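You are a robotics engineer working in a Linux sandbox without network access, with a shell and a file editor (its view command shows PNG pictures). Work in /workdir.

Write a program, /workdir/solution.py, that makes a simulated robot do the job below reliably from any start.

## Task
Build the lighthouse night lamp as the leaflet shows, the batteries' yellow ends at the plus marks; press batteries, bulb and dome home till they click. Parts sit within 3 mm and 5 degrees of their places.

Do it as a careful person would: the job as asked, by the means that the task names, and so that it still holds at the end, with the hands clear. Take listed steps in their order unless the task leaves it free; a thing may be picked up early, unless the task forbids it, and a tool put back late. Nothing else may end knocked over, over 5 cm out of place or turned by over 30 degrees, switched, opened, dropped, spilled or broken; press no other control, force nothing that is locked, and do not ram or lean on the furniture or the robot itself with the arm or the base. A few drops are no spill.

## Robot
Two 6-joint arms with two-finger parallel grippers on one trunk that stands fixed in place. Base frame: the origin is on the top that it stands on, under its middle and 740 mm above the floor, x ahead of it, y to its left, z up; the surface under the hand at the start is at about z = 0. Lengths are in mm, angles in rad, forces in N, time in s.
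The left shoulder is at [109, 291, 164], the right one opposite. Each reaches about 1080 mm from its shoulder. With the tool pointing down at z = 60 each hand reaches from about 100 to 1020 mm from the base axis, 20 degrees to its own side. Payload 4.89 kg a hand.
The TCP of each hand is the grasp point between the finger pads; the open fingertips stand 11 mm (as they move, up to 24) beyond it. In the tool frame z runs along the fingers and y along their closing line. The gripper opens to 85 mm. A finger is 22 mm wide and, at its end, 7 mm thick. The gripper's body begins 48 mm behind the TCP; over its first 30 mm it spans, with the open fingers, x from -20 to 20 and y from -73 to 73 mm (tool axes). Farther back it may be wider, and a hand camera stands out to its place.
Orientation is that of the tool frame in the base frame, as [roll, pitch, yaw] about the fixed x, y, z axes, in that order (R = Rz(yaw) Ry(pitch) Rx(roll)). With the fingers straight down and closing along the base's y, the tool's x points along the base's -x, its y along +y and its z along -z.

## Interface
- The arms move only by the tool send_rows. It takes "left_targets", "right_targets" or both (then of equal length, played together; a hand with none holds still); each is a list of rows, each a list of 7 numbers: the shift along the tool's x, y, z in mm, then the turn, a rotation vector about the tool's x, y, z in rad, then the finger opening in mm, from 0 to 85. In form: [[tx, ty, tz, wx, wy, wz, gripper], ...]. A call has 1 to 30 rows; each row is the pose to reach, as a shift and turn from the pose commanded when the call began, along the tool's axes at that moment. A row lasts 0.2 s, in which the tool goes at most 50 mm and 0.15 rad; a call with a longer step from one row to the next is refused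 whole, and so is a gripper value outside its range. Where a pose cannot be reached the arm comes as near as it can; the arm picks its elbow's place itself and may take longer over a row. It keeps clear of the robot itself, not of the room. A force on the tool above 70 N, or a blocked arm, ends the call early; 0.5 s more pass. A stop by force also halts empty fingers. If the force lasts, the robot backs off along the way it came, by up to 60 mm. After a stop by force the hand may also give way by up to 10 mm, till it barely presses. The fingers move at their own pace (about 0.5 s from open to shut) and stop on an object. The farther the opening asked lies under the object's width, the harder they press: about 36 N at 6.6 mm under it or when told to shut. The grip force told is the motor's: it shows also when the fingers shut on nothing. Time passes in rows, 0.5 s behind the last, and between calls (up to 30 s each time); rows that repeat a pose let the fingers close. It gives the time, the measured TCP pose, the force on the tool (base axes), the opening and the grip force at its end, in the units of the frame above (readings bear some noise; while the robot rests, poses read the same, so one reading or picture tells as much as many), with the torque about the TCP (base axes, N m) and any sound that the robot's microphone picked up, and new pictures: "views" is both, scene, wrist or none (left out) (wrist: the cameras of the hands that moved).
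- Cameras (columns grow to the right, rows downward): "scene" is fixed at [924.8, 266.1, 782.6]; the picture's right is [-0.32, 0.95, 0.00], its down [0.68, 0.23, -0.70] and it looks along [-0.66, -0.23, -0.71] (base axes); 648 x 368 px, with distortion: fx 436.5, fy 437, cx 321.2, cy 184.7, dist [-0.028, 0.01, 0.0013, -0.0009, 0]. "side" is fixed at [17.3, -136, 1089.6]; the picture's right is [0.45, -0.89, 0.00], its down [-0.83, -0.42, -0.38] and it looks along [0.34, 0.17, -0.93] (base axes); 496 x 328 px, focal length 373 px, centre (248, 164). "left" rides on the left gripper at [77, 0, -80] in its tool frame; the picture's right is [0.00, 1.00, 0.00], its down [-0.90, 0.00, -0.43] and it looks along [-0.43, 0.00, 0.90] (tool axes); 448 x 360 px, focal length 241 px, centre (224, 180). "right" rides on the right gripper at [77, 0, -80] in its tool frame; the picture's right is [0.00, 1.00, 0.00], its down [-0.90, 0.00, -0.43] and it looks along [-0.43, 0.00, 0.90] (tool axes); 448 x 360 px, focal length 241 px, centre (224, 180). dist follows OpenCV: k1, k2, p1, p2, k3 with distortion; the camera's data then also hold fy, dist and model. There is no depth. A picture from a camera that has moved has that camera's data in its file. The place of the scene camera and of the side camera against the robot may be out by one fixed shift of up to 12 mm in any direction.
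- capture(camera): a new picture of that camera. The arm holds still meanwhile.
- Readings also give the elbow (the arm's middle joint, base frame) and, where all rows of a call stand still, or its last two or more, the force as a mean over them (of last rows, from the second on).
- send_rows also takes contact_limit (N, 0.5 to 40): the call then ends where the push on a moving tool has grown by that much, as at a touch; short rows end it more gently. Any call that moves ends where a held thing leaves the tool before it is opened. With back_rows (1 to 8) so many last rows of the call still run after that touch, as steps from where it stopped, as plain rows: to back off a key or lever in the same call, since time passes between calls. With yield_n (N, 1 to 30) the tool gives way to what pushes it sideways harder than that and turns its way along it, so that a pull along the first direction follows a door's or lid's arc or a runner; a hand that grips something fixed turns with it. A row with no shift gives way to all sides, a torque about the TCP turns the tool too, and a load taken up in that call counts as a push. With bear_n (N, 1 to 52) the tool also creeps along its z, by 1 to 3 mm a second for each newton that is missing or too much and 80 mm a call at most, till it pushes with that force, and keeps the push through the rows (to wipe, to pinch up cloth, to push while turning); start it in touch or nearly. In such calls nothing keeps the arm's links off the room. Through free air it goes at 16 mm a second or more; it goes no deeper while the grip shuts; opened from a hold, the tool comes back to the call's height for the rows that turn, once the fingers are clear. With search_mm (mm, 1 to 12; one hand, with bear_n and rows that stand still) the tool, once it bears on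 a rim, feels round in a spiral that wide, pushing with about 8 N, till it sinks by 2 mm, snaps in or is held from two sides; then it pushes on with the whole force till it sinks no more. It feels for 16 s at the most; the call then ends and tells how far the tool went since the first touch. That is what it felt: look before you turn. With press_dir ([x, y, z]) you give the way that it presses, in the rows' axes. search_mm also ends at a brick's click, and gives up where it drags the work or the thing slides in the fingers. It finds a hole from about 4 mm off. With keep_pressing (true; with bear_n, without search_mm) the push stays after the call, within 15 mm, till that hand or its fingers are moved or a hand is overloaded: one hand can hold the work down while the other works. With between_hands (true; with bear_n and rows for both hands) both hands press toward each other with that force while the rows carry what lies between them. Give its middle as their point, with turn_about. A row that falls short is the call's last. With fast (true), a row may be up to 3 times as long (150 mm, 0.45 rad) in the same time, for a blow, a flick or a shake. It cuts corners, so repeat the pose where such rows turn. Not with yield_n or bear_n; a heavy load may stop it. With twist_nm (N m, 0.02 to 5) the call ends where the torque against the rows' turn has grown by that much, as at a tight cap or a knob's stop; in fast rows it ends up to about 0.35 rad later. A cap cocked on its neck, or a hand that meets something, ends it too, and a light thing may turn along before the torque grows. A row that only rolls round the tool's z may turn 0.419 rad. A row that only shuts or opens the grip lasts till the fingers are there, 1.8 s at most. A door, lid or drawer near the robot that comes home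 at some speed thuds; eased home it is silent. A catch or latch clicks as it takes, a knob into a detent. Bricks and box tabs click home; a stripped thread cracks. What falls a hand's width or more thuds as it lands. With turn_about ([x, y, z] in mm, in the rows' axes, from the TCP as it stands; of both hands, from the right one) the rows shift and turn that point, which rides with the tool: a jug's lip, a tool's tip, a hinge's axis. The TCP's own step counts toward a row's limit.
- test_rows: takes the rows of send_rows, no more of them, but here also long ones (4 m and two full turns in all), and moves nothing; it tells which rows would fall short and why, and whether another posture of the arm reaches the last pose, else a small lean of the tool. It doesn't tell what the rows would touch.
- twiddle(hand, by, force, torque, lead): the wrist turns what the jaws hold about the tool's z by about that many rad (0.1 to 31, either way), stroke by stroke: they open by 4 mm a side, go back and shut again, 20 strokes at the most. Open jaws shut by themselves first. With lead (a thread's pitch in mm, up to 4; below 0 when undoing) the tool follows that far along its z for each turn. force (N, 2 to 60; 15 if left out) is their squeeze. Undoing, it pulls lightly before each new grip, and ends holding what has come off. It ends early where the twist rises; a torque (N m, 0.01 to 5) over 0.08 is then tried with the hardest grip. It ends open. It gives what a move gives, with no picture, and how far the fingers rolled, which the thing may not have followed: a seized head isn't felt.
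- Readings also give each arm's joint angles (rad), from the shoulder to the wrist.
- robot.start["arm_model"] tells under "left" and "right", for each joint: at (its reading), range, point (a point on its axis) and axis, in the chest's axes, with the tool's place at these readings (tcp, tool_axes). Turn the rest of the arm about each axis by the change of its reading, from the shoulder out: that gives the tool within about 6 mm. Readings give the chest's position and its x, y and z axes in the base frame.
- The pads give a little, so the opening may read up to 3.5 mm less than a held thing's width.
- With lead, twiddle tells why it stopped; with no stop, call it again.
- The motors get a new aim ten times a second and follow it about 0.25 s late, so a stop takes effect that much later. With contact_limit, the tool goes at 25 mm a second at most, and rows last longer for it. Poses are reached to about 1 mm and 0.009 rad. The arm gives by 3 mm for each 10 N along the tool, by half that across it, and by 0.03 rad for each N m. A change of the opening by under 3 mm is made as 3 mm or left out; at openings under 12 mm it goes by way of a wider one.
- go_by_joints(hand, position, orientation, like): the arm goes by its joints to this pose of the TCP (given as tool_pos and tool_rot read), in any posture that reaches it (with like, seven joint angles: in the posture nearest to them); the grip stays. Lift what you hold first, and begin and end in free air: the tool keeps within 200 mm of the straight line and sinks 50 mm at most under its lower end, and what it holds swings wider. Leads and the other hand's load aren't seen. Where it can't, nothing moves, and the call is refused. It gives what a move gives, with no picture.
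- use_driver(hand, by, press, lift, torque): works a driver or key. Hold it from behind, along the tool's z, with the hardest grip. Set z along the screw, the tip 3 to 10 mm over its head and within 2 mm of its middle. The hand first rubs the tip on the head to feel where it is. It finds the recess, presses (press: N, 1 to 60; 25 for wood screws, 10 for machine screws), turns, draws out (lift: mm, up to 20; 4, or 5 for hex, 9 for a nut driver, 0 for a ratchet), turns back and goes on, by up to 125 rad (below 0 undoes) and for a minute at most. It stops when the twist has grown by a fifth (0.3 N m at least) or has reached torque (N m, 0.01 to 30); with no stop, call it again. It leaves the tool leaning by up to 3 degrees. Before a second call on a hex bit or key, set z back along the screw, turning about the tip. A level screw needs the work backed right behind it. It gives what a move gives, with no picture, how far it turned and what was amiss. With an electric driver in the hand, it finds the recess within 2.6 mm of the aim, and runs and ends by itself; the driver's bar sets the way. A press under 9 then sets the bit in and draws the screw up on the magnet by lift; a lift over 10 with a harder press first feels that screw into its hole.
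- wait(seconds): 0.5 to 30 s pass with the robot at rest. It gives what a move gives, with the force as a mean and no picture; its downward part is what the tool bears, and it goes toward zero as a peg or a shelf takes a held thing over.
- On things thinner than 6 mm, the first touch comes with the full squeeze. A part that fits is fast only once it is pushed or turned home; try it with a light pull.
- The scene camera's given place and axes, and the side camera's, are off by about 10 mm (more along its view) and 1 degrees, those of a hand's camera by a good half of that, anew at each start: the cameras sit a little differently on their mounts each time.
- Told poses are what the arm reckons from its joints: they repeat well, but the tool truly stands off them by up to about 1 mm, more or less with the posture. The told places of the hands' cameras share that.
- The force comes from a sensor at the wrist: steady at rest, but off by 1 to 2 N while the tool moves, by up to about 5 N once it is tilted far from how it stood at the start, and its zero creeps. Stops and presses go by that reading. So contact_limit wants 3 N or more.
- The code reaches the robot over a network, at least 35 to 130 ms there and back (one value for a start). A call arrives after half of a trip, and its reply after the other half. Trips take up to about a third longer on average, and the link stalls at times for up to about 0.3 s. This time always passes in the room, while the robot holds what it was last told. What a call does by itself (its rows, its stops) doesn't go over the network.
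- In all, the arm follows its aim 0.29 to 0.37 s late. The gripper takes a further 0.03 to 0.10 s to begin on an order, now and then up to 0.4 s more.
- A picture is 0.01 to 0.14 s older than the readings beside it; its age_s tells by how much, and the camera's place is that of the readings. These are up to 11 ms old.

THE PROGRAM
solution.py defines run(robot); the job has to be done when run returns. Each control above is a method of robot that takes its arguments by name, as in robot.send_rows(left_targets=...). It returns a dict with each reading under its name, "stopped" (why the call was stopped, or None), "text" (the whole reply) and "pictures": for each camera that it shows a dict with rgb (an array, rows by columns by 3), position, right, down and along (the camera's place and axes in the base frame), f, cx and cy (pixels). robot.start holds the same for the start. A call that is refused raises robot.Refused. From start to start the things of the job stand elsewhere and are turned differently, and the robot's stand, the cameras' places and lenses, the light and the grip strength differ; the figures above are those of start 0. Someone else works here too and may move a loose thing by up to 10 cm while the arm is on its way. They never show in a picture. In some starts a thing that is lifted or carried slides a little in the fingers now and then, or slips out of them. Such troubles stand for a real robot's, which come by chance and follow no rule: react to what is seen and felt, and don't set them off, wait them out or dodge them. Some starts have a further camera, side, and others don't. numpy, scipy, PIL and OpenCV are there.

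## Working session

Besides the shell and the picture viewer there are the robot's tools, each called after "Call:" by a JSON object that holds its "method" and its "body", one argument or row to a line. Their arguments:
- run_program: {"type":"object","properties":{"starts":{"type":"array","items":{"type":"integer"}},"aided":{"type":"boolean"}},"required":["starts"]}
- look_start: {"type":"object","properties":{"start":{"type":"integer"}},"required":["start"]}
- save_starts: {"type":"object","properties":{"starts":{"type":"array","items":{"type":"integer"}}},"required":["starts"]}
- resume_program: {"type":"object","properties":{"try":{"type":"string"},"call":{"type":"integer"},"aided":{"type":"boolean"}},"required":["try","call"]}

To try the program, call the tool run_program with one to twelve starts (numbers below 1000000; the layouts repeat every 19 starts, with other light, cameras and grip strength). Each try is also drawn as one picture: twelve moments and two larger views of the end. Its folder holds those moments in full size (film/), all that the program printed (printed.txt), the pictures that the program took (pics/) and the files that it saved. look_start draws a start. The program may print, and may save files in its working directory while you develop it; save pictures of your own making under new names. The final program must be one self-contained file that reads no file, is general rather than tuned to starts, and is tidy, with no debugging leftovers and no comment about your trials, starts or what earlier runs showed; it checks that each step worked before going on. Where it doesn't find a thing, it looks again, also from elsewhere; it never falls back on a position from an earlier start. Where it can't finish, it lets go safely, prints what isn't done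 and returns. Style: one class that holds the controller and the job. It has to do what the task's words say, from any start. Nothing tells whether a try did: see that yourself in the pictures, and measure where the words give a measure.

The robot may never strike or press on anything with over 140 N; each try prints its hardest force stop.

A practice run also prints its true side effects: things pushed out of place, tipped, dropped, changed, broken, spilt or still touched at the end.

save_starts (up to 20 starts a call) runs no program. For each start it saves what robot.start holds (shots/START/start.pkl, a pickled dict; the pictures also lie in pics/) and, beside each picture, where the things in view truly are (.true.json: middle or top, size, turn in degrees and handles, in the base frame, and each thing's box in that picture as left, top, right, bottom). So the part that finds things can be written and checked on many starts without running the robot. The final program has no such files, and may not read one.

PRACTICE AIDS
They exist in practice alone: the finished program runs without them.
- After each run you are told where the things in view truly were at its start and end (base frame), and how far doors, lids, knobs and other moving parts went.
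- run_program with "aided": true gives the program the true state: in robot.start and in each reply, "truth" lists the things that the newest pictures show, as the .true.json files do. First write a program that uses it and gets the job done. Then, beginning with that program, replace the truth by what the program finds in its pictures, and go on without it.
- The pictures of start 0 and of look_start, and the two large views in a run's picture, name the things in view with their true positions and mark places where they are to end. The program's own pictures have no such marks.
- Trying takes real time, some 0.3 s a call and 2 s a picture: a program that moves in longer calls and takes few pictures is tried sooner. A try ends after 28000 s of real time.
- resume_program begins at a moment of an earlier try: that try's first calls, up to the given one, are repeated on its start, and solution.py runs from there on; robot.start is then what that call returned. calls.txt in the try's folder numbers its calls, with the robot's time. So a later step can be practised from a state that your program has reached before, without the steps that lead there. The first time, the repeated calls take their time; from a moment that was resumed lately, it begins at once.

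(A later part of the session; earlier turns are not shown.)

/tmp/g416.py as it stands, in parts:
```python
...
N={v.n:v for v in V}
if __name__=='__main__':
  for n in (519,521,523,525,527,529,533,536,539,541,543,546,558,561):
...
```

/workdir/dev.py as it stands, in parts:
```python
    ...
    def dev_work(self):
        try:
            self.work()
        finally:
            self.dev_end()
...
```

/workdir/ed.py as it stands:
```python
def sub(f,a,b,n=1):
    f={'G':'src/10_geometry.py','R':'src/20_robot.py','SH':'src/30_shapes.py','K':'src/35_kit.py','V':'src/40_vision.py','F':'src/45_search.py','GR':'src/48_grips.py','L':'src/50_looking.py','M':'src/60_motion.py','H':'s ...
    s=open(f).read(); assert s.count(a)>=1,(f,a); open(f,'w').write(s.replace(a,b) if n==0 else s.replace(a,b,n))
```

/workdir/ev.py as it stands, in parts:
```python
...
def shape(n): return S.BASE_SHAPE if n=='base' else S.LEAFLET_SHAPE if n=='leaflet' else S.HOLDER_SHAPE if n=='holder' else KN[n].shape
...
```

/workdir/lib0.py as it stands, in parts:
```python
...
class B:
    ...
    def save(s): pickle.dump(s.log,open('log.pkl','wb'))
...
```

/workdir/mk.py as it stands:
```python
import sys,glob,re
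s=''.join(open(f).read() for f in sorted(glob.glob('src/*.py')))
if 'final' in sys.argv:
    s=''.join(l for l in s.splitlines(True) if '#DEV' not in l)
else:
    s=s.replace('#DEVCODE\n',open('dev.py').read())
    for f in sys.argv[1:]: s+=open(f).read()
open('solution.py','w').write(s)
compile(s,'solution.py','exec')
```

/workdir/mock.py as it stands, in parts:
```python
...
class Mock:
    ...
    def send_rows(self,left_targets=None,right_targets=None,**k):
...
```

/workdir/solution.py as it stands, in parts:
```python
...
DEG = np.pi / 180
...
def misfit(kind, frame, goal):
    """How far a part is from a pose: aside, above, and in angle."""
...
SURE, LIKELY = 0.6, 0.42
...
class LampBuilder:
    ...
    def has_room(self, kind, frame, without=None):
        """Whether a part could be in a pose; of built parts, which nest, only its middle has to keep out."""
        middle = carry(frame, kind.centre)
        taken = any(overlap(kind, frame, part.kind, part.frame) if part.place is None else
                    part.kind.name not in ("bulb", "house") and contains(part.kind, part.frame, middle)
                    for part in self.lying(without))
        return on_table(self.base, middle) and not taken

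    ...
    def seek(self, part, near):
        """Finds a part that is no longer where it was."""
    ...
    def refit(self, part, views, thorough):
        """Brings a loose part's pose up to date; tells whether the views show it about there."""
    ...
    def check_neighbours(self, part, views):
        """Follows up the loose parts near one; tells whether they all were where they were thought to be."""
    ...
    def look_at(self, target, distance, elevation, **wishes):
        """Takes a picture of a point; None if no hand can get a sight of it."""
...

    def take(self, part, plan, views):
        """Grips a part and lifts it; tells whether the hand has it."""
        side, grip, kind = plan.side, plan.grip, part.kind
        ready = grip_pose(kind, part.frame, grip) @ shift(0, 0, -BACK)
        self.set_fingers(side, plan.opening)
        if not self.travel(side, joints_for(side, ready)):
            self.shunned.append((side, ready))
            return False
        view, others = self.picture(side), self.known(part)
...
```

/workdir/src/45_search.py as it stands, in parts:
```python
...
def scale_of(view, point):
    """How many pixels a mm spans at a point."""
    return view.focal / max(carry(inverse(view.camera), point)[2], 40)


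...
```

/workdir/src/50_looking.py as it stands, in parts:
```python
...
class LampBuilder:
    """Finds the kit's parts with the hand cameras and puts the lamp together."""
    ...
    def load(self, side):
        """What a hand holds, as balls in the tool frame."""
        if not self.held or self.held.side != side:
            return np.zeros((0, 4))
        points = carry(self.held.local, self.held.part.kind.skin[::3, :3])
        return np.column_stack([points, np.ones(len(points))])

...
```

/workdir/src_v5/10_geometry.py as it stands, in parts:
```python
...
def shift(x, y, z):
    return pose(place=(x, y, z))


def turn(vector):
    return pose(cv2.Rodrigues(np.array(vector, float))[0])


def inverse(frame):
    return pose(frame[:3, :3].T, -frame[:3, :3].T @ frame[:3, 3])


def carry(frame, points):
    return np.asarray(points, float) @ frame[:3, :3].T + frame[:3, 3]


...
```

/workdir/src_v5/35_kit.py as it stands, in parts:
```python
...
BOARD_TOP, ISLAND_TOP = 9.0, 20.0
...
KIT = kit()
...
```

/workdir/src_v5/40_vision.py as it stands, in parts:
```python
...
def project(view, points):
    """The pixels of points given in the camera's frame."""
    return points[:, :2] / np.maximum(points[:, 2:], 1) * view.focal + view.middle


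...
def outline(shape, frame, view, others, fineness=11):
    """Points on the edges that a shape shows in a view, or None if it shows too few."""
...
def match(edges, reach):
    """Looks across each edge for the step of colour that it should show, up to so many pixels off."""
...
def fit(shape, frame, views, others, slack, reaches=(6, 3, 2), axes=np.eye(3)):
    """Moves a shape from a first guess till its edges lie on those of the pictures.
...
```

```bash
cd /workdir; cat > /tmp/o416.py <<'E'
src=open('/tmp/g416.py').read().split("if __name__")[0]; exec(src)
tiles=[]
for n in (529,533,558,519,525,521):
    v=N[n]; f=fit(kind.shape,true,[v],others,[3,3,1e-3,1e-4,1e-4,.2],(5,3,2,2))
    e=match(outline(kind.shape,f.frame,v,others),2)
    c=project(v,carry(inverse(v.camera),carry(f.frame,kind.centre))[None])[0]; h=1.25*kind.shape.radius*scale_of(v,f.frame[:3,3]); s=260/h
    M=np.array([[s,0,260-s*c[0]],[0,s,260-s*c[1]]])
    im=cv2.warpAffine(np.clip(v.image*1.5,0,255).astype(np.uint8),M,(520,520),flags=cv2.INTER_CUBIC)
    q=e.merits*np.exp(-0.5*(e.offsets/0.9)**2)
    for p,m,w in zip(e.places,q,e.weights):
        cv2.circle(im,tuple((M@[*p,1]).astype(int).tolist()),4 if w>.5 else 2,(int(255*(1-m)),int(255*m),0),-1)
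    cv2.putText(im,f'{n} {f.score:.2f}',(4,20),0,.7,(255,255,0),2); tiles.append(im)
Image.fromarray(np.vstack([np.hstack(tiles[:3]),np.hstack(tiles[3:])])).save('v/a.png')
E
python3 /tmp/o416.py >/dev/null
python3 - <<'E'
import glob,re,collections,numpy as np
D=collections.defaultdict(list)
for f in glob.glob('runs/02[0-6]_*/dev.txt')+glob.glob('runs/01[6-9]_*/dev.txt'):
    for l in open(f):
        m=re.search(r'v\d+ (\w+) ([a-z ]+?) sc ([\d.]+) sh ([\d.]+).*err\[(.*?)\]',l)
        if m and np.linalg.norm([float(x) for x in m[5].split()][:2])<2.5 and float(m[4])>.35: D[m[2],m[1]].append(float(m[3]))
for k in sorted(D):
    a=np.array(D[k])
    if len(a)>15: print(k,len(a),'min %.2f p3 %.2f med %.2f'%(a.min(),np.percentile(a,3),np.median(a)))
E
```

```text
('battery', 'built') 69 min 0.53 p3 0.61 med 0.72
('battery', 'found') 80 min 0.62 p3 0.68 med 0.80
('battery', 'last') 112 min 0.51 p3 0.64 med 0.76
('battery', 'refit') 112 min 0.64 p3 0.66 med 0.78
('bulb', 'built') 66 min 0.34 p3 0.55 med 0.69
('bulb', 'found') 37 min 0.46 p3 0.47 med 0.76
('bulb', 'last') 130 min 0.43 p3 0.46 med 0.70
('bulb', 'refit') 164 min 0.43 p3 0.57 med 0.72
('dome', 'built') 99 min 0.64 p3 0.68 med 0.79
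('dome', 'found') 39 min 0.79 p3 0.82 med 0.87
('dome', 'last') 65 min 0.61 p3 0.68 med 0.81
('dome', 'refit') 66 min 0.67 p3 0.72 med 0.81
('gallery', 'built') 104 min 0.67 p3 0.70 med 0.77
('gallery', 'found') 37 min 0.60 p3 0.60 med 0.66
('gallery', 'last') 44 min 0.47 p3 0.54 med 0.72
('gallery', 'refit') 44 min 0.49 p3 0.52 med 0.76
('house', 'built') 36 min 0.74 p3 0.74 med 0.83
('house', 'found') 38 min 0.68 p3 0.69 med 0.78
('house', 'last') 34 min 0.78 p3 0.80 med 0.88
('house', 'refit') 35 min 0.72 p3 0.75 med 0.85
('narrowest ring', 'built') 38 min 0.50 p3 0.54 med 0.70
('narrowest ring', 'found') 37 min 0.59 p3 0.64 med 0.72
('narrowest ring', 'last') 41 min 0.66 p3 0.67 med 0.77
('narrowest ring', 'refit') 41 min 0.66 p3 0.67 med 0.77
('roof', 'built') 66 min 0.76 p3 0.78 med 0.83
('roof', 'found') 38 min 0.77 p3 0.78 med 0.88
('roof', 'last') 44 min 0.64 p3 0.74 med 0.85
('roof', 'refit') 44 min 0.79 p3 0.80 med 0.86
('second narrowest ring', 'built') 35 min 0.57 p3 0.62 med 0.75
('second narrowest ring', 'found') 36 min 0.67 p3 0.68 med 0.75
('second narrowest ring', 'last') 38 min 0.66 p3 0.68 med 0.78
('second narrowest ring', 'refit') 38 min 0.63 p3 0.67 med 0.78
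('second widest ring', 'built') 38 min 0.59 p3 0.61 med 0.77
('second widest ring', 'found') 38 min 0.66 p3 0.66 med 0.76
('second widest ring', 'last') 53 min 0.54 p3 0.64 med 0.78
('second widest ring', 'refit') 54 min 0.67 p3 0.70 med 0.80
('tree', 'built') 132 min 0.65 p3 0.71 med 0.78
('tree', 'found') 73 min 0.65 p3 0.70 med 0.83
('tree', 'last') 80 min 0.59 p3 0.63 med 0.75
('tree', 'refit') 80 min 0.66 p3 0.68 med 0.79
('tube', 'built') 39 min 0.55 p3 0.55 med 0.69
('tube', 'found') 42 min 0.59 p3 0.60 med 0.69
('tube', 'last') 59 min 0.50 p3 0.52 med 0.68
('tube', 'refit') 64 min 0.37 p3 0.42 med 0.69
('widest ring', 'built') 37 min 0.70 p3 0.71 med 0.80
('widest ring', 'found') 37 min 0.55 p3 0.65 med 0.75
('widest ring', 'last') 40 min 0.70 p3 0.71 med 0.80
('widest ring', 'refit') 40 min 0.67 p3 0.70 med 0.79
```

View /workdir/v/a.png

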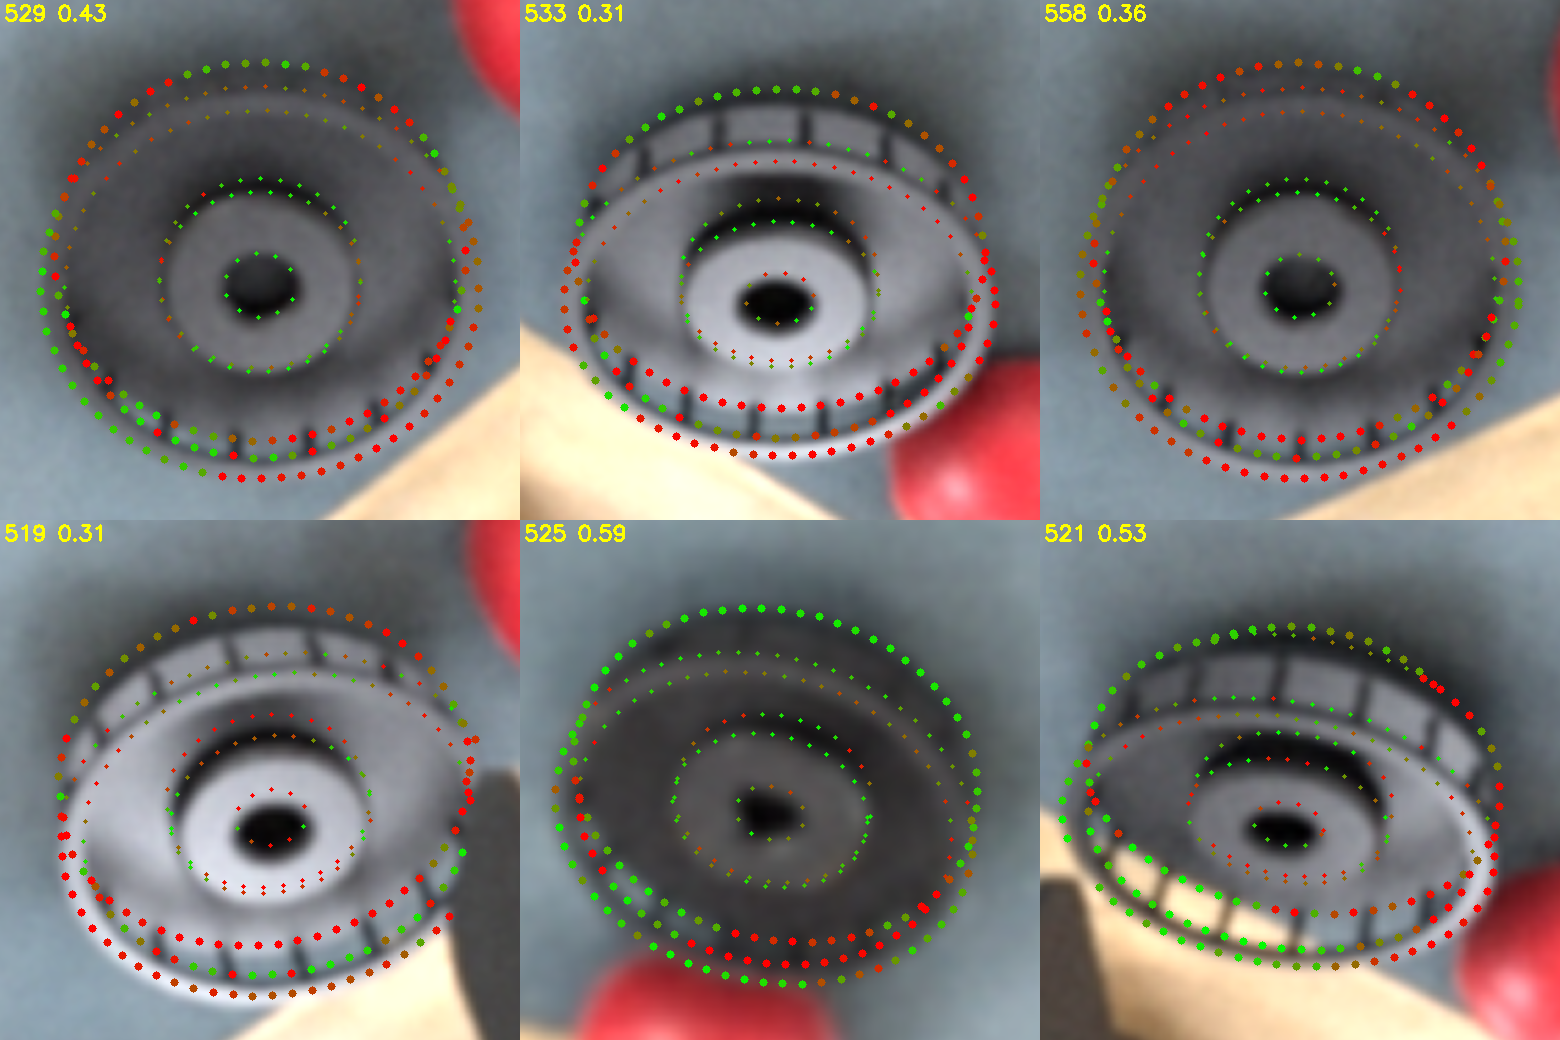

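```bash
cd /workdir; grep -n -A22 "def refit" src/50_looking.py | head -30; grep -n -A20 "def locate" src/50_looking.py; grep -n "0\.33" src/*.py; grep -n "SURE, LIKELY =" src/*.py
```

```text
163:    def refit(self, part, views, thorough):
164-        """Brings a loose part's pose up to date; tells whether the views show it about there."""
165-        kind, others = part.kind, self.known(part)
166-        starts = [part.frame]
167-        if thorough:
168-            starts.append(spot_fit(kind, carry(part.frame, kind.centre), views, self.base, others, kind.rests, 12).frame)
169-            starts += [end_over_end(kind, start) for start in starts if kind.name == "bulb"]
170-        found = max((settle(kind, start, views, self.base, others) for start in starts),
171-                    key=lambda f: credit(kind, f, views, self.base, others) + self.has_room(kind, f.frame, part))
172-        self.dev_part('refit' if thorough else '', part, found, views) #DEV
173-        if found.score < LIKELY or not self.has_room(kind, found.frame, part):
174-            return False
175-        part.frame, part.rest = way_up(kind, found.frame, part.frame[:3, 2]), found.rest
176-        return True
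177-
178-    def locate(self, part):
179-        """Finds exactly how a loose part and its neighbours lie now; gives the views of it."""
180-        for _ in range(4):
181-            if part.frame is None:
182-                self.seek(part, self.base[:3, 3] if part.near is None else part.near)
183-            middle, views = carry(part.frame, part.kind.centre), []
184-            # A small part needs a third view; and after a failure, other views may show what these have missed.
185-            for elevation in (64, 48, 55)[:2 + (part.kind.name == "bulb" or part.attempts > 3)]:
178:    def locate(self, part):
179-        """Finds exactly how a loose part and its neighbours lie now; gives the views of it."""
180-        for _ in range(4):
181-            if part.frame is None:
182-                self.seek(part, self.base[:3, 3] if part.near is None else part.near)
183-            middle, views = carry(part.frame, part.kind.centre), []
184-            # A small part needs a third view; and after a failure, other views may show what these have missed.
185-            for elevation in (64, 48, 55)[:2 + (part.kind.name == "bulb" or part.attempts > 3)]:
186-                view = self.look_at(middle, 110 + 0.9 * part.kind.size.max(), elevation * DEG, unlike=views, without=part)
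187-                views += [view] if view else []
188-            if views and self.refit(part, views, True):
189-                if self.check_neighbours(part, views):
190-                    return views
191-            else:
192-                self.seek(part, middle)
193-        raise RuntimeError(f"the {part.kind.name} cannot be made out")
194-
195-    def check_neighbours(self, part, views):
196-        """Follows up the loose parts near one; tells whether they all were where they were thought to be."""
197-        for other in self.lying(part):
198-            middle = carry(other.frame, other.kind.centre)
src/60_motion.py:188:        return any(np.linalg.norm(tool[:3, 3] - bad[:3, 3]) < 45 and np.linalg.norm(turn_between(tool, bad)) < 0.33
src/70_handling.py:125:        if last.score < 0.33 and last.shown > 0.35 or misfit(kind, found.frame, part.frame).aside > 4:
src/70_handling.py:170:        return view if found.score > (0.33 if held.part.attempts < 4 else 0.2) or found.shown < 0.3 else None
src/50_looking.py:5:SURE, LIKELY = 0.6, 0.42
```

```bash
cd /workdir; python3 - <<'E'
from ed import sub
sub('L','SURE, LIKELY = 0.6, 0.42','SURE, LIKELY, POSSIBLE, FAINT = 0.6, 0.42, 0.33, 0.2')
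sub('L','def refit(self, part, views, thorough):','def refit(self, part, views, thorough, least=LIKELY):')
sub('L','if found.score < LIKELY or not self.has_room(kind, found.frame, part):','if found.score < least or not self.has_room(kind, found.frame, part):')
sub('L','''        """Finds exactly how a loose part and its neighbours lie now; gives the views of it."""
        for _ in range(4):
''','''        """Finds exactly how a loose part and its neighbours lie now; gives the views of it.

        Glare and shadow depend on where a camera stands, so each further look is taken from elsewhere.
        """
        in_vain = []
        for least in (LIKELY, LIKELY, LIKELY, POSSIBLE, POSSIBLE, POSSIBLE):
''')
sub('L','''                view = self.look_at(middle, 110 + 0.9 * part.kind.size.max(), elevation * DEG, unlike=views, without=part)
                views += [view] if view else []
            if views and self.refit(part, views, True):
                if self.check_neighbours(part, views):
                    return views
            else:
                self.seek(part, middle)
''','''                views += filter(None, [self.look_at(middle, 110 + 0.9 * part.kind.size.max(), elevation * DEG,
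                                                    unlike=views + in_vain, without=part)])
            if views and self.refit(part, views, True, least):
                if self.check_neighbours(part, views):
                    return views
            else:
                in_vain += views
                self.seek(part, middle)
''')
sub('H','if last.score < 0.33 and last.shown > 0.35 or misfit(kind, found.frame, part.frame).aside > 4:','if not self.bears_out(last, part) or misfit(kind, found.frame, part.frame).aside > 4:')
sub('H','return view if found.score > (0.33 if held.part.attempts < 4 else 0.2) or found.shown < 0.3 else None','return view if self.bears_out(found, held.part) else None')
sub('H','''    def take(self, part, plan, views):''','''    def bears_out(self, found, part):
        """Whether one picture agrees with a part's pose, or shows too little to tell; less is asked after failures."""
        return found.score > (POSSIBLE if part.attempts < 4 else FAINT) or found.shown < 0.33

    def take(self, part, plan, views):''')
E
python3 mk.py; grep -n "def bears_out" solution.py
```

```text
1530:    def bears_out(self, found, part):
```

Call:
{"method": "run_program", "body": {
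  "starts": [416,98],
  "aided": true
}}

```text
start 416: the program ran to its end; ended at 1042 s after 632 calls; force stops 0; side effects: none; picture: runs/028_start416/film.png
truly, at the start (base frame, mm): keeper house middle [395.0, -280.0, 29.0], turned -90.0 degrees; house roof middle [440.0, -441.0, 32.0], turned 46.0 degrees; widest tower ring middle [398.0, 119.0, 27.0], turned 78.0 degrees; second widest tower ring middle [456.0, 290.0, 27.0], turned -6.0 degrees; second narrowest tower ring middle [430.0, 192.0, 27.0], turned 88.0 degrees; narrowest tower ring middle [320.0, 110.0, 27.0], turned -90.0 degrees; lantern gallery middle [305.0, -405.0, 20.0], turned -90.0 degrees; lantern tube middle [96.0, 214.0, 16.0], turned -83.0 degrees; poplar tree middle [57.0, 120.0, 28.0], turned 61.0 degrees; poplar tree middle [287.0, 296.0, 37.0], turned -115.0 degrees; lamp battery middle [170.0, -175.0, 7.0], turned 6.0 degrees; lamp battery middle [150.0, -53.0, 7.0], turned -18.0 degrees; lantern bulb middle [147.0, 237.0, 7.0], turned 22.0 degrees; lantern dome middle [239.0, -455.0, 25.0], turned -7.0 degrees; lighthouse leaflet middle [594.0, -127.0, 133.0], turned -88.0 degrees
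truly, at the end (base frame, mm): keeper house middle [352.0, -120.0, 49.0], turned -90.0 degrees; house roof middle [351.0, -120.0, 86.0], turned 90.0 degrees; widest tower ring middle [350.0, -16.0, 47.0], turned 63.0 degrees; second widest tower ring middle [349.0, -16.0, 77.0], turned -89.0 degrees; second narrowest tower ring middle [349.0, -16.0, 107.0], turned 60.0 degrees; narrowest tower ring middle [350.0, -16.0, 137.0], turned -90.0 degrees; lantern gallery middle [350.0, -16.0, 160.0], turned -60.0 degrees; lantern tube middle [350.0, -15.0, 177.0], turned -115.0 degrees; poplar tree middle [283.0, -58.0, 57.0], turned 72.0 degrees; poplar tree middle [283.0, -171.0, 57.0], turned -173.0 degrees; lantern bulb middle [350.0, -16.0, 174.0], turned -141.0 degrees; lantern dome middle [350.0, -15.0, 204.0], turned 86.0 degrees
The lamp is built.
clock 1042 cpu 52 calls 600 views 142

start 98: the program ran to its end; ended at 1205 s after 702 calls; force stops 0; side effects: none; picture: runs/028_start98/film.png
truly, at the start (base frame, mm): keeper house middle [395.0, -230.0, 29.0], turned -90.0 degrees; house roof middle [417.0, -374.0, 32.0], turned -67.0 degrees; widest tower ring middle [455.0, 174.0, 27.0], turned 101.0 degrees; second widest tower ring middle [432.0, 349.0, 27.0], turned 124.0 degrees; second narrowest tower ring middle [415.0, 260.0, 27.0], turned -90.0 degrees; narrowest tower ring middle [320.0, 160.0, 27.0], turned -90.0 degrees; lantern gallery middle [305.0, -355.0, 20.0], turned -90.0 degrees; lantern tube middle [235.0, 260.0, 25.0], turned -90.0 degrees; poplar tree middle [132.0, 194.0, 28.0], turned -134.0 degrees; poplar tree middle [208.0, -36.0, 37.0], turned -104.0 degrees; lamp battery middle [174.0, -286.0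, 12.0], turned -7.0 degrees; lamp battery middle [169.0, -227.0, 7.0], turned -160.0 degrees; lantern bulb middle [158.0, 317.0, 7.0], turned 134.0 degrees; lantern dome middle [196.0, -435.0, 20.0], turned -14.0 degrees; lighthouse leaflet middle [600.0, -30.0, 133.0], turned -90.0 degrees; lighthouse island base middle [335.0, -30.0, 26.0], turned -90.0 degrees
truly, at the end (base frame, mm): keeper house middle [351.0, -70.0, 49.0], turned -90.0 degrees; house roof middle [352.0, -70.0, 86.0], turned -90.0 degrees; widest tower ring middle [349.0, 34.0, 47.0], turned 96.0 degrees; second widest tower ring middle [349.0, 35.0, 77.0], turned 90.0 degrees; second narrowest tower ring middle [349.0, 35.0, 107.0], turned -110.0 degrees; narrowest tower ring middle [349.0, 35.0, 137.0], turned -91.0 degrees; lantern gallery middle [349.0, 36.0, 160.0], turned -63.0 degrees; lantern tube middle [350.0, 36.0, 177.0], turned -115.0 degrees; poplar tree middle [283.0, -120.0, 57.0], turned -168.0 degrees; poplar tree middle [283.0, -8.0, 57.0], turned -93.0 degrees; lamp battery middle [336.0, -70.0, 40.0], turned -90.0 degrees; lamp battery middle [367.0, -70.0, 40.0], turned -90.0 degrees; lantern bulb middle [349.0, 36.0, 174.0], turned -20.0 degrees; lantern dome middle [350.0, 36.0, 204.0], turned 57.0 degrees
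The lamp is built.
clock 1205 cpu 65 calls 656 views 155
```

```bash
cd /workdir; grep -E "gallery" runs/028_start416/dev.txt | sed -E 's/ +/ /g' | cut -c1-190; echo; grep -E "hold|SLID" runs/028_start416/dev.txt | wc -l; grep -E "SLID|thud" runs/028_start*/dev.txt | sed -E 's/ +/ /g' | cut -c1-170
```

```text
81s v13 found gallery sc 0.62 sh 3.0 rest - [ 305.1 -405.3 17.1] d [0. 0. 0.] tilt 1.3 yaw -0.6 T[305.0, -405.0, 20.0] err[ 0.1 -0.4 -1.4] tilt 0 yaw -90.0
677s v96 refit gallery sc 0.64 sh 2.0 rest 0 [ 304.7 -405.2 18. ] d [-0.4 0. -0. ] tilt 0.0 yaw 0.0 T[305.0, -405.0, 20.0] err[-0.3 -0.2 -0.5] tilt 0 yaw -90.0
677s v96 plan gallery direct left cost 0.24 w 55.5/66 skew 0 lean 0/0 [ 0. 0. 24.1]
682s v97 last gallery sc 0.65 sh 4.0 rest - [ 304.6 -405.3 18. ] d [-0.1 -0.1 -0. ] tilt 0.0 yaw 0.0 T[305.0, -405.0, 20.0] err[-0.4 -0.3 -0.5] tilt 0 yaw -90.0
716s v101 built gallery sc 0.69 sh 2.0 rest - [349. -16.9 158.4] d [ 0.4 -0.2 0.1] tilt 2.2 yaw -88.9 T[349.0, -17.0, 160.0] err[ 0. 0.1 -0.1] tilt 0 yaw -60.0
716s v101 PLACED gallery T[349.0, -17.0, 160.0] err[-0. 0.1 -0.5] tilt 0 yaw -60.0

34
runs/028_start416/dev.txt:481s v66 hold SLID sc 0.56 sh 0.99 [ 3.2 -0. 1.1] [ 0. -1. 0.] w 53.2 T[346.0, -15.0, 121.0] err[-0.5 0.1 0.1] tilt 0 yaw -96.0
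runs/028_start98/dev.txt:1106s v141 hold SLID sc 0.83 sh 0.90 [-0. -0.2 7.8] [-0. -0. -0.] w 38.4 T[347.0, 34.0, 243.0] err[-0.3 -0.5 -1.1] tilt 3 yaw 57.0
```

```bash
cd /workdir; tail -2 runs/027_start416/calls.txt; cat > x_416.py <<'E'


_survey = LampBuilder.survey
def resumed_survey(self):
    self.base = shift(335, -80, 9) @ turn(Z * -np.pi / 2)
    self.leaflet = self.base @ shift(47, 163, -BOARD_TOP) @ turn(Z * np.pi / 2) @ turn(Y * 26.5 * DEG)
    places = [place for kind in KIT for place in kind.places]
    for part, place in list(zip(self.parts, places))[:10]:
        part.place, part.frame, part.clicked = place, self.base @ place, True
    _survey(self)
    self.parts[10].frame = shift(305, -405, 9)
    # start the first look from where the failed try took it
    self.look_at((349, -16, 135), 160, 35 * DEG, sides=['left'], azimuth=90 * DEG)
LampBuilder.survey = resumed_survey
E
python3 mk.py x_416.py; python3 - <<'E'
import json
for n in (516,519,521,529,533):
    print(n,json.load(open(f'/workdir/runs/027_start416/pics/{n}_left.json'))['position'])
E
```

```text
517 912.8 s send_rows
518 914.1 s send_rows
516 [258.9, 74.0, 228.4]
519 [356.4, -453.2, 167.7]
521 [380.6, -326.6, 141.9]
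529 [294.5, -445.3, 168.2]
533 [319.4, -319.1, 141.5]
```

```bash
cd /workdir; sed -i 's/azimuth=90 \* DEG/azimuth=135 * DEG/; s/shift(305, -405, 9)/shift(243, -397, 9)/' x_416.py; python3 mk.py x_416.py; tail -14 solution.py
```

```text
_survey = LampBuilder.survey
def resumed_survey(self):
    self.base = shift(335, -80, 9) @ turn(Z * -np.pi / 2)
    self.leaflet = self.base @ shift(47, 163, -BOARD_TOP) @ turn(Z * np.pi / 2) @ turn(Y * 26.5 * DEG)
    places = [place for kind in KIT for place in kind.places]
    for part, place in list(zip(self.parts, places))[:10]:
        part.place, part.frame, part.clicked = place, self.base @ place, True
    _survey(self)
    self.parts[10].frame = shift(243, -397, 9)
    # start the first look from where the failed try took it
    self.look_at((349, -16, 135), 160, 35 * DEG, sides=['left'], azimuth=135 * DEG)
LampBuilder.survey = resumed_survey
```

Call:
{"method": "resume_program", "body": {
  "try": "027_start416",
  "call": 518,
  "aided": true
}}

```text
start 416: the program crashed; ended at 914 s after 0 calls; force stops 0; side effects: none; picture: runs/029_start416/film.png
truly, at the start (base frame, mm): keeper house middle [395.0, -280.0, 29.0], turned -90.0 degrees; house roof middle [440.0, -441.0, 32.0], turned 46.0 degrees; widest tower ring middle [398.0, 119.0, 27.0], turned 78.0 degrees; second widest tower ring middle [456.0, 290.0, 27.0], turned -6.0 degrees; second narrowest tower ring middle [430.0, 192.0, 27.0], turned 88.0 degrees; narrowest tower ring middle [320.0, 110.0, 27.0], turned -90.0 degrees; lantern gallery middle [305.0, -405.0, 20.0], turned -90.0 degrees; lantern tube middle [96.0, 214.0, 16.0], turned -83.0 degrees; poplar tree middle [57.0, 120.0, 28.0], turned 61.0 degrees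; poplar tree middle [287.0, 296.0, 37.0], turned -115.0 degrees; lamp battery middle [170.0, -175.0, 7.0], turned 6.0 degrees; lamp battery middle [150.0, -53.0, 7.0], turned -18.0 degrees; lantern bulb middle [147.0, 237.0, 7.0], turned 22.0 degrees; lantern dome middle [239.0, -455.0, 25.0], turned -7.0 degrees; lighthouse leaflet middle [594.0, -127.0, 133.0], turned -88.0 degrees
truly, at the end (base frame, mm): keeper house middle [351.0, -120.0, 49.0], turned -90.0 degrees; house roof middle [351.0, -120.0, 86.0], turned 90.0 degrees; widest tower ring middle [350.0, -16.0, 47.0], turned 177.0 degrees; second widest tower ring middle [350.0, -16.0, 77.0], turned -90.0 degrees; second narrowest tower ring middle [350.0, -16.0, 107.0], turned 61.0 degrees; narrowest tower ring middle [350.0, -16.0, 137.0], turned -90.0 degrees; lantern gallery middle [243.0, -397.0, 20.0], turned -75.0 degrees; lantern tube middle [96.0, 214.0, 16.0], turned -83.0 degrees; poplar tree middle [282.0, -59.0, 57.0], turned 73.0 degrees; poplar tree middle [283.0, -172.0, 57.0], turned -176.0 degrees; lantern bulb middle [147.0, 237.0, 7.0], turned 22.0 degrees; lantern dome middle [239.0, -455.0, 25.0], turned -7.0 degrees
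Traceback (most recent call last):
  File "solution.py", line 1953, in run
    def run(robot): LampBuilder(robot).dev_work() #DEV
                    ~~~~~~~~~~~^^^^^^^
  File "solution.py", line 1027, in __init__
    shot = robot.start["pictures"][side]
           ~~~~~~~~~~~~~~~~~~~~~~~^^^^^^
KeyError: 'left'
```

```bash
cd /workdir; cat >> x_416.py <<'E'


def run(robot):
    still = [[0, 0, 0, 0, 0, 0, 85]]
    robot.start = robot.send_rows(left_targets=still, right_targets=still, views="both")
    print(list(robot.start["pictures"]))
    LampBuilder(robot).dev_work()
E
python3 mk.py x_416.py; tail -8 solution.py
```

```text
LampBuilder.survey = resumed_survey


def run(robot):
    still = [[0, 0, 0, 0, 0, 0, 85]]
    robot.start = robot.send_rows(left_targets=still, right_targets=still, views="both")
    print(list(robot.start["pictures"]))
    LampBuilder(robot).dev_work()
```

Call:
{"method": "resume_program", "body": {
  "try": "027_start416",
  "call": 518,
  "aided": true
}}

```text
start 416: the program ran to its end; ended at 1385 s after 273 calls; force stops 0; side effects: none; picture: runs/030_start416/film.png
truly, at the start (base frame, mm): keeper house middle [395.0, -280.0, 29.0], turned -90.0 degrees; house roof middle [440.0, -441.0, 32.0], turned 46.0 degrees; widest tower ring middle [398.0, 119.0, 27.0], turned 78.0 degrees; second widest tower ring middle [456.0, 290.0, 27.0], turned -6.0 degrees; second narrowest tower ring middle [430.0, 192.0, 27.0], turned 88.0 degrees; narrowest tower ring middle [320.0, 110.0, 27.0], turned -90.0 degrees; lantern gallery middle [305.0, -405.0, 20.0], turned -90.0 degrees; lantern tube middle [96.0, 214.0, 16.0], turned -83.0 degrees; poplar tree middle [57.0, 120.0, 28.0], turned 61.0 degrees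; poplar tree middle [287.0, 296.0, 37.0], turned -115.0 degrees; lamp battery middle [170.0, -175.0, 7.0], turned 6.0 degrees; lamp battery middle [150.0, -53.0, 7.0], turned -18.0 degrees; lantern bulb middle [147.0, 237.0, 7.0], turned 22.0 degrees; lantern dome middle [239.0, -455.0, 25.0], turned -7.0 degrees; lighthouse leaflet middle [594.0, -127.0, 133.0], turned -88.0 degrees
truly, at the end (base frame, mm): keeper house middle [351.0, -120.0, 49.0], turned -90.0 degrees; house roof middle [352.0, -120.0, 86.0], turned 90.0 degrees; widest tower ring middle [350.0, -16.0, 47.0], turned 177.0 degrees; second widest tower ring middle [350.0, -16.0, 77.0], turned -90.0 degrees; second narrowest tower ring middle [350.0, -16.0, 107.0], turned 61.0 degrees; narrowest tower ring middle [349.0, -16.0, 137.0], turned -90.0 degrees; lantern gallery middle [350.0, -16.0, 160.0], turned -46.0 degrees; lantern tube middle [350.0, -16.0, 177.0], turned -113.0 degrees; poplar tree middle [282.0, -59.0, 57.0], turned 73.0 degrees; poplar tree middle [283.0, -172.0, 57.0], turned -176.0 degrees; lantern bulb middle [350.0, -16.0, 174.0], turned 172.0 degrees; lantern dome middle [350.0, -16.0, 204.0], turned 96.0 degrees
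['scene', 'right', 'left']
The lamp is built.
clock 1385 cpu 41 calls 255 views 65
```

```bash
cd /workdir; grep -E "gallery" runs/030_start416/dev.txt | sed -E 's/ +/ /g' | cut -c1-170
```

```text
986s v13 found gallery sc 0.56 sh 3.0 rest - [ 243.2 -397.2 16.9] d [0. 0. 0.] tilt 1.6 yaw -6.2 T[243.0, -397.0, 20.0] err[ 0.2 -0.2 -1.6] tilt 0 yaw -75.0
1022s v16 refit gallery sc 0.37 sh 2.0 rest None [ 242. -399. 23.9] d [-1. -2. 5.9] tilt 172.7 yaw 142.3 T[243.0, -397.0, 20.0] err[-0.9 -1.8 2.4] tilt 0 yaw -75.0
1036s v19 found gallery sc 0.54 sh 3.0 rest - [ 243. -397.7 16.5] d [0. 0. 0.] tilt 2.1 yaw 10.2 T[243.0, -397.0, 20.0] err[ 0. -0.7 -2. ] tilt 0 yaw -75.0
1046s v21 refit gallery sc 0.53 sh 2.0 rest 0 [ 242.9 -396.4 18. ] d [-0.1 1.2 1.5] tilt 0.0 yaw -0.5 T[243.0, -397.0, 20.0] err[-0.1 0.6 -0.5] tilt 0 yaw -75.0
1046s v21 plan gallery direct left cost 0.29 w 55.5/66 skew 0 lean 0/0 [ 0. 0. 24.1]
1051s v22 last gallery sc 0.57 sh 4.0 rest - [ 243. -396.6 18. ] d [ 0.2 -0.1 -0. ] tilt 0.0 yaw -0.1 T[243.0, -397.0, 20.0] err[ 0. 0.4 -0.5] tilt 0 yaw -75.0
1082s v26 built gallery sc 0.68 sh 2.0 rest - [349.6 -15.3 157.3] d [ 0.6 -0.1 -0.9] tilt 1.7 yaw -89.2 T[350.0, -16.0, 160.0] err[-0.3 0.6 -1.2] tilt 0 yaw -45.0
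1082s v26 PLACED gallery T[350.0, -16.0, 160.0] err[-0.4 0.7 -0.5] tilt 0 yaw -45.0
```

```bash
cd /workdir; python3 mk.py final; cp solution.py final_v3.py; diff final_v2.py solution.py; md5sum solution.py; grep -n -i -E "dev|truth|open\(|pickle" solution.py; awk 'length>130' solution.py | wc -l
```

```text
1010c1010
< SURE, LIKELY = 0.6, 0.42
---
> SURE, LIKELY, POSSIBLE, FAINT = 0.6, 0.42, 0.33, 0.2
1161c1161
<     def refit(self, part, views, thorough):
---
>     def refit(self, part, views, thorough, least=LIKELY):
1170c1170
<         if found.score < LIKELY or not self.has_room(kind, found.frame, part):
---
>         if found.score < least or not self.has_room(kind, found.frame, part):
1176,1177c1176,1181
<         """Finds exactly how a loose part and its neighbours lie now; gives the views of it."""
<         for _ in range(4):
---
>         """Finds exactly how a loose part and its neighbours lie now; gives the views of it.
> 
>         Glare and shadow depend on where a camera stands, so each further look is taken from elsewhere.
>         """
>         in_vain = []
>         for least in (LIKELY, LIKELY, LIKELY, POSSIBLE, POSSIBLE, POSSIBLE):
1183,1185c1187,1189
<                 view = self.look_at(middle, 110 + 0.9 * part.kind.size.max(), elevation * DEG, unlike=views, without=part)
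<                 views += [view] if view else []
<             if views and self.refit(part, views, True):
---
>                 views += filter(None, [self.look_at(middle, 110 + 0.9 * part.kind.size.max(), elevation * DEG,
>                                                     unlike=views + in_vain, without=part)])
>             if views and self.refit(part, views, True, least):
1188a1193
>                 in_vain += views
1512a1518,1521
>     def bears_out(self, found, part):
>         """Whether one picture agrees with a part's pose, or shows too little to tell; less is asked after failures."""
>         return found.score > (POSSIBLE if part.attempts < 4 else FAINT) or found.shown < 0.33
> 
1525c1534
<         if last.score < 0.33 and last.shown > 0.35 or misfit(kind, found.frame, part.frame).aside > 4:
---
>         if not self.bears_out(last, part) or misfit(kind, found.frame, part.frame).aside > 4:
1568c1577
<         return view if found.score > (0.33 if held.part.attempts < 4 else 0.2) or found.shown < 0.3 else None
---
>         return view if self.bears_out(found, held.part) else None
71b141a8f5920e26304f42447c021aef  solution.py
0
```

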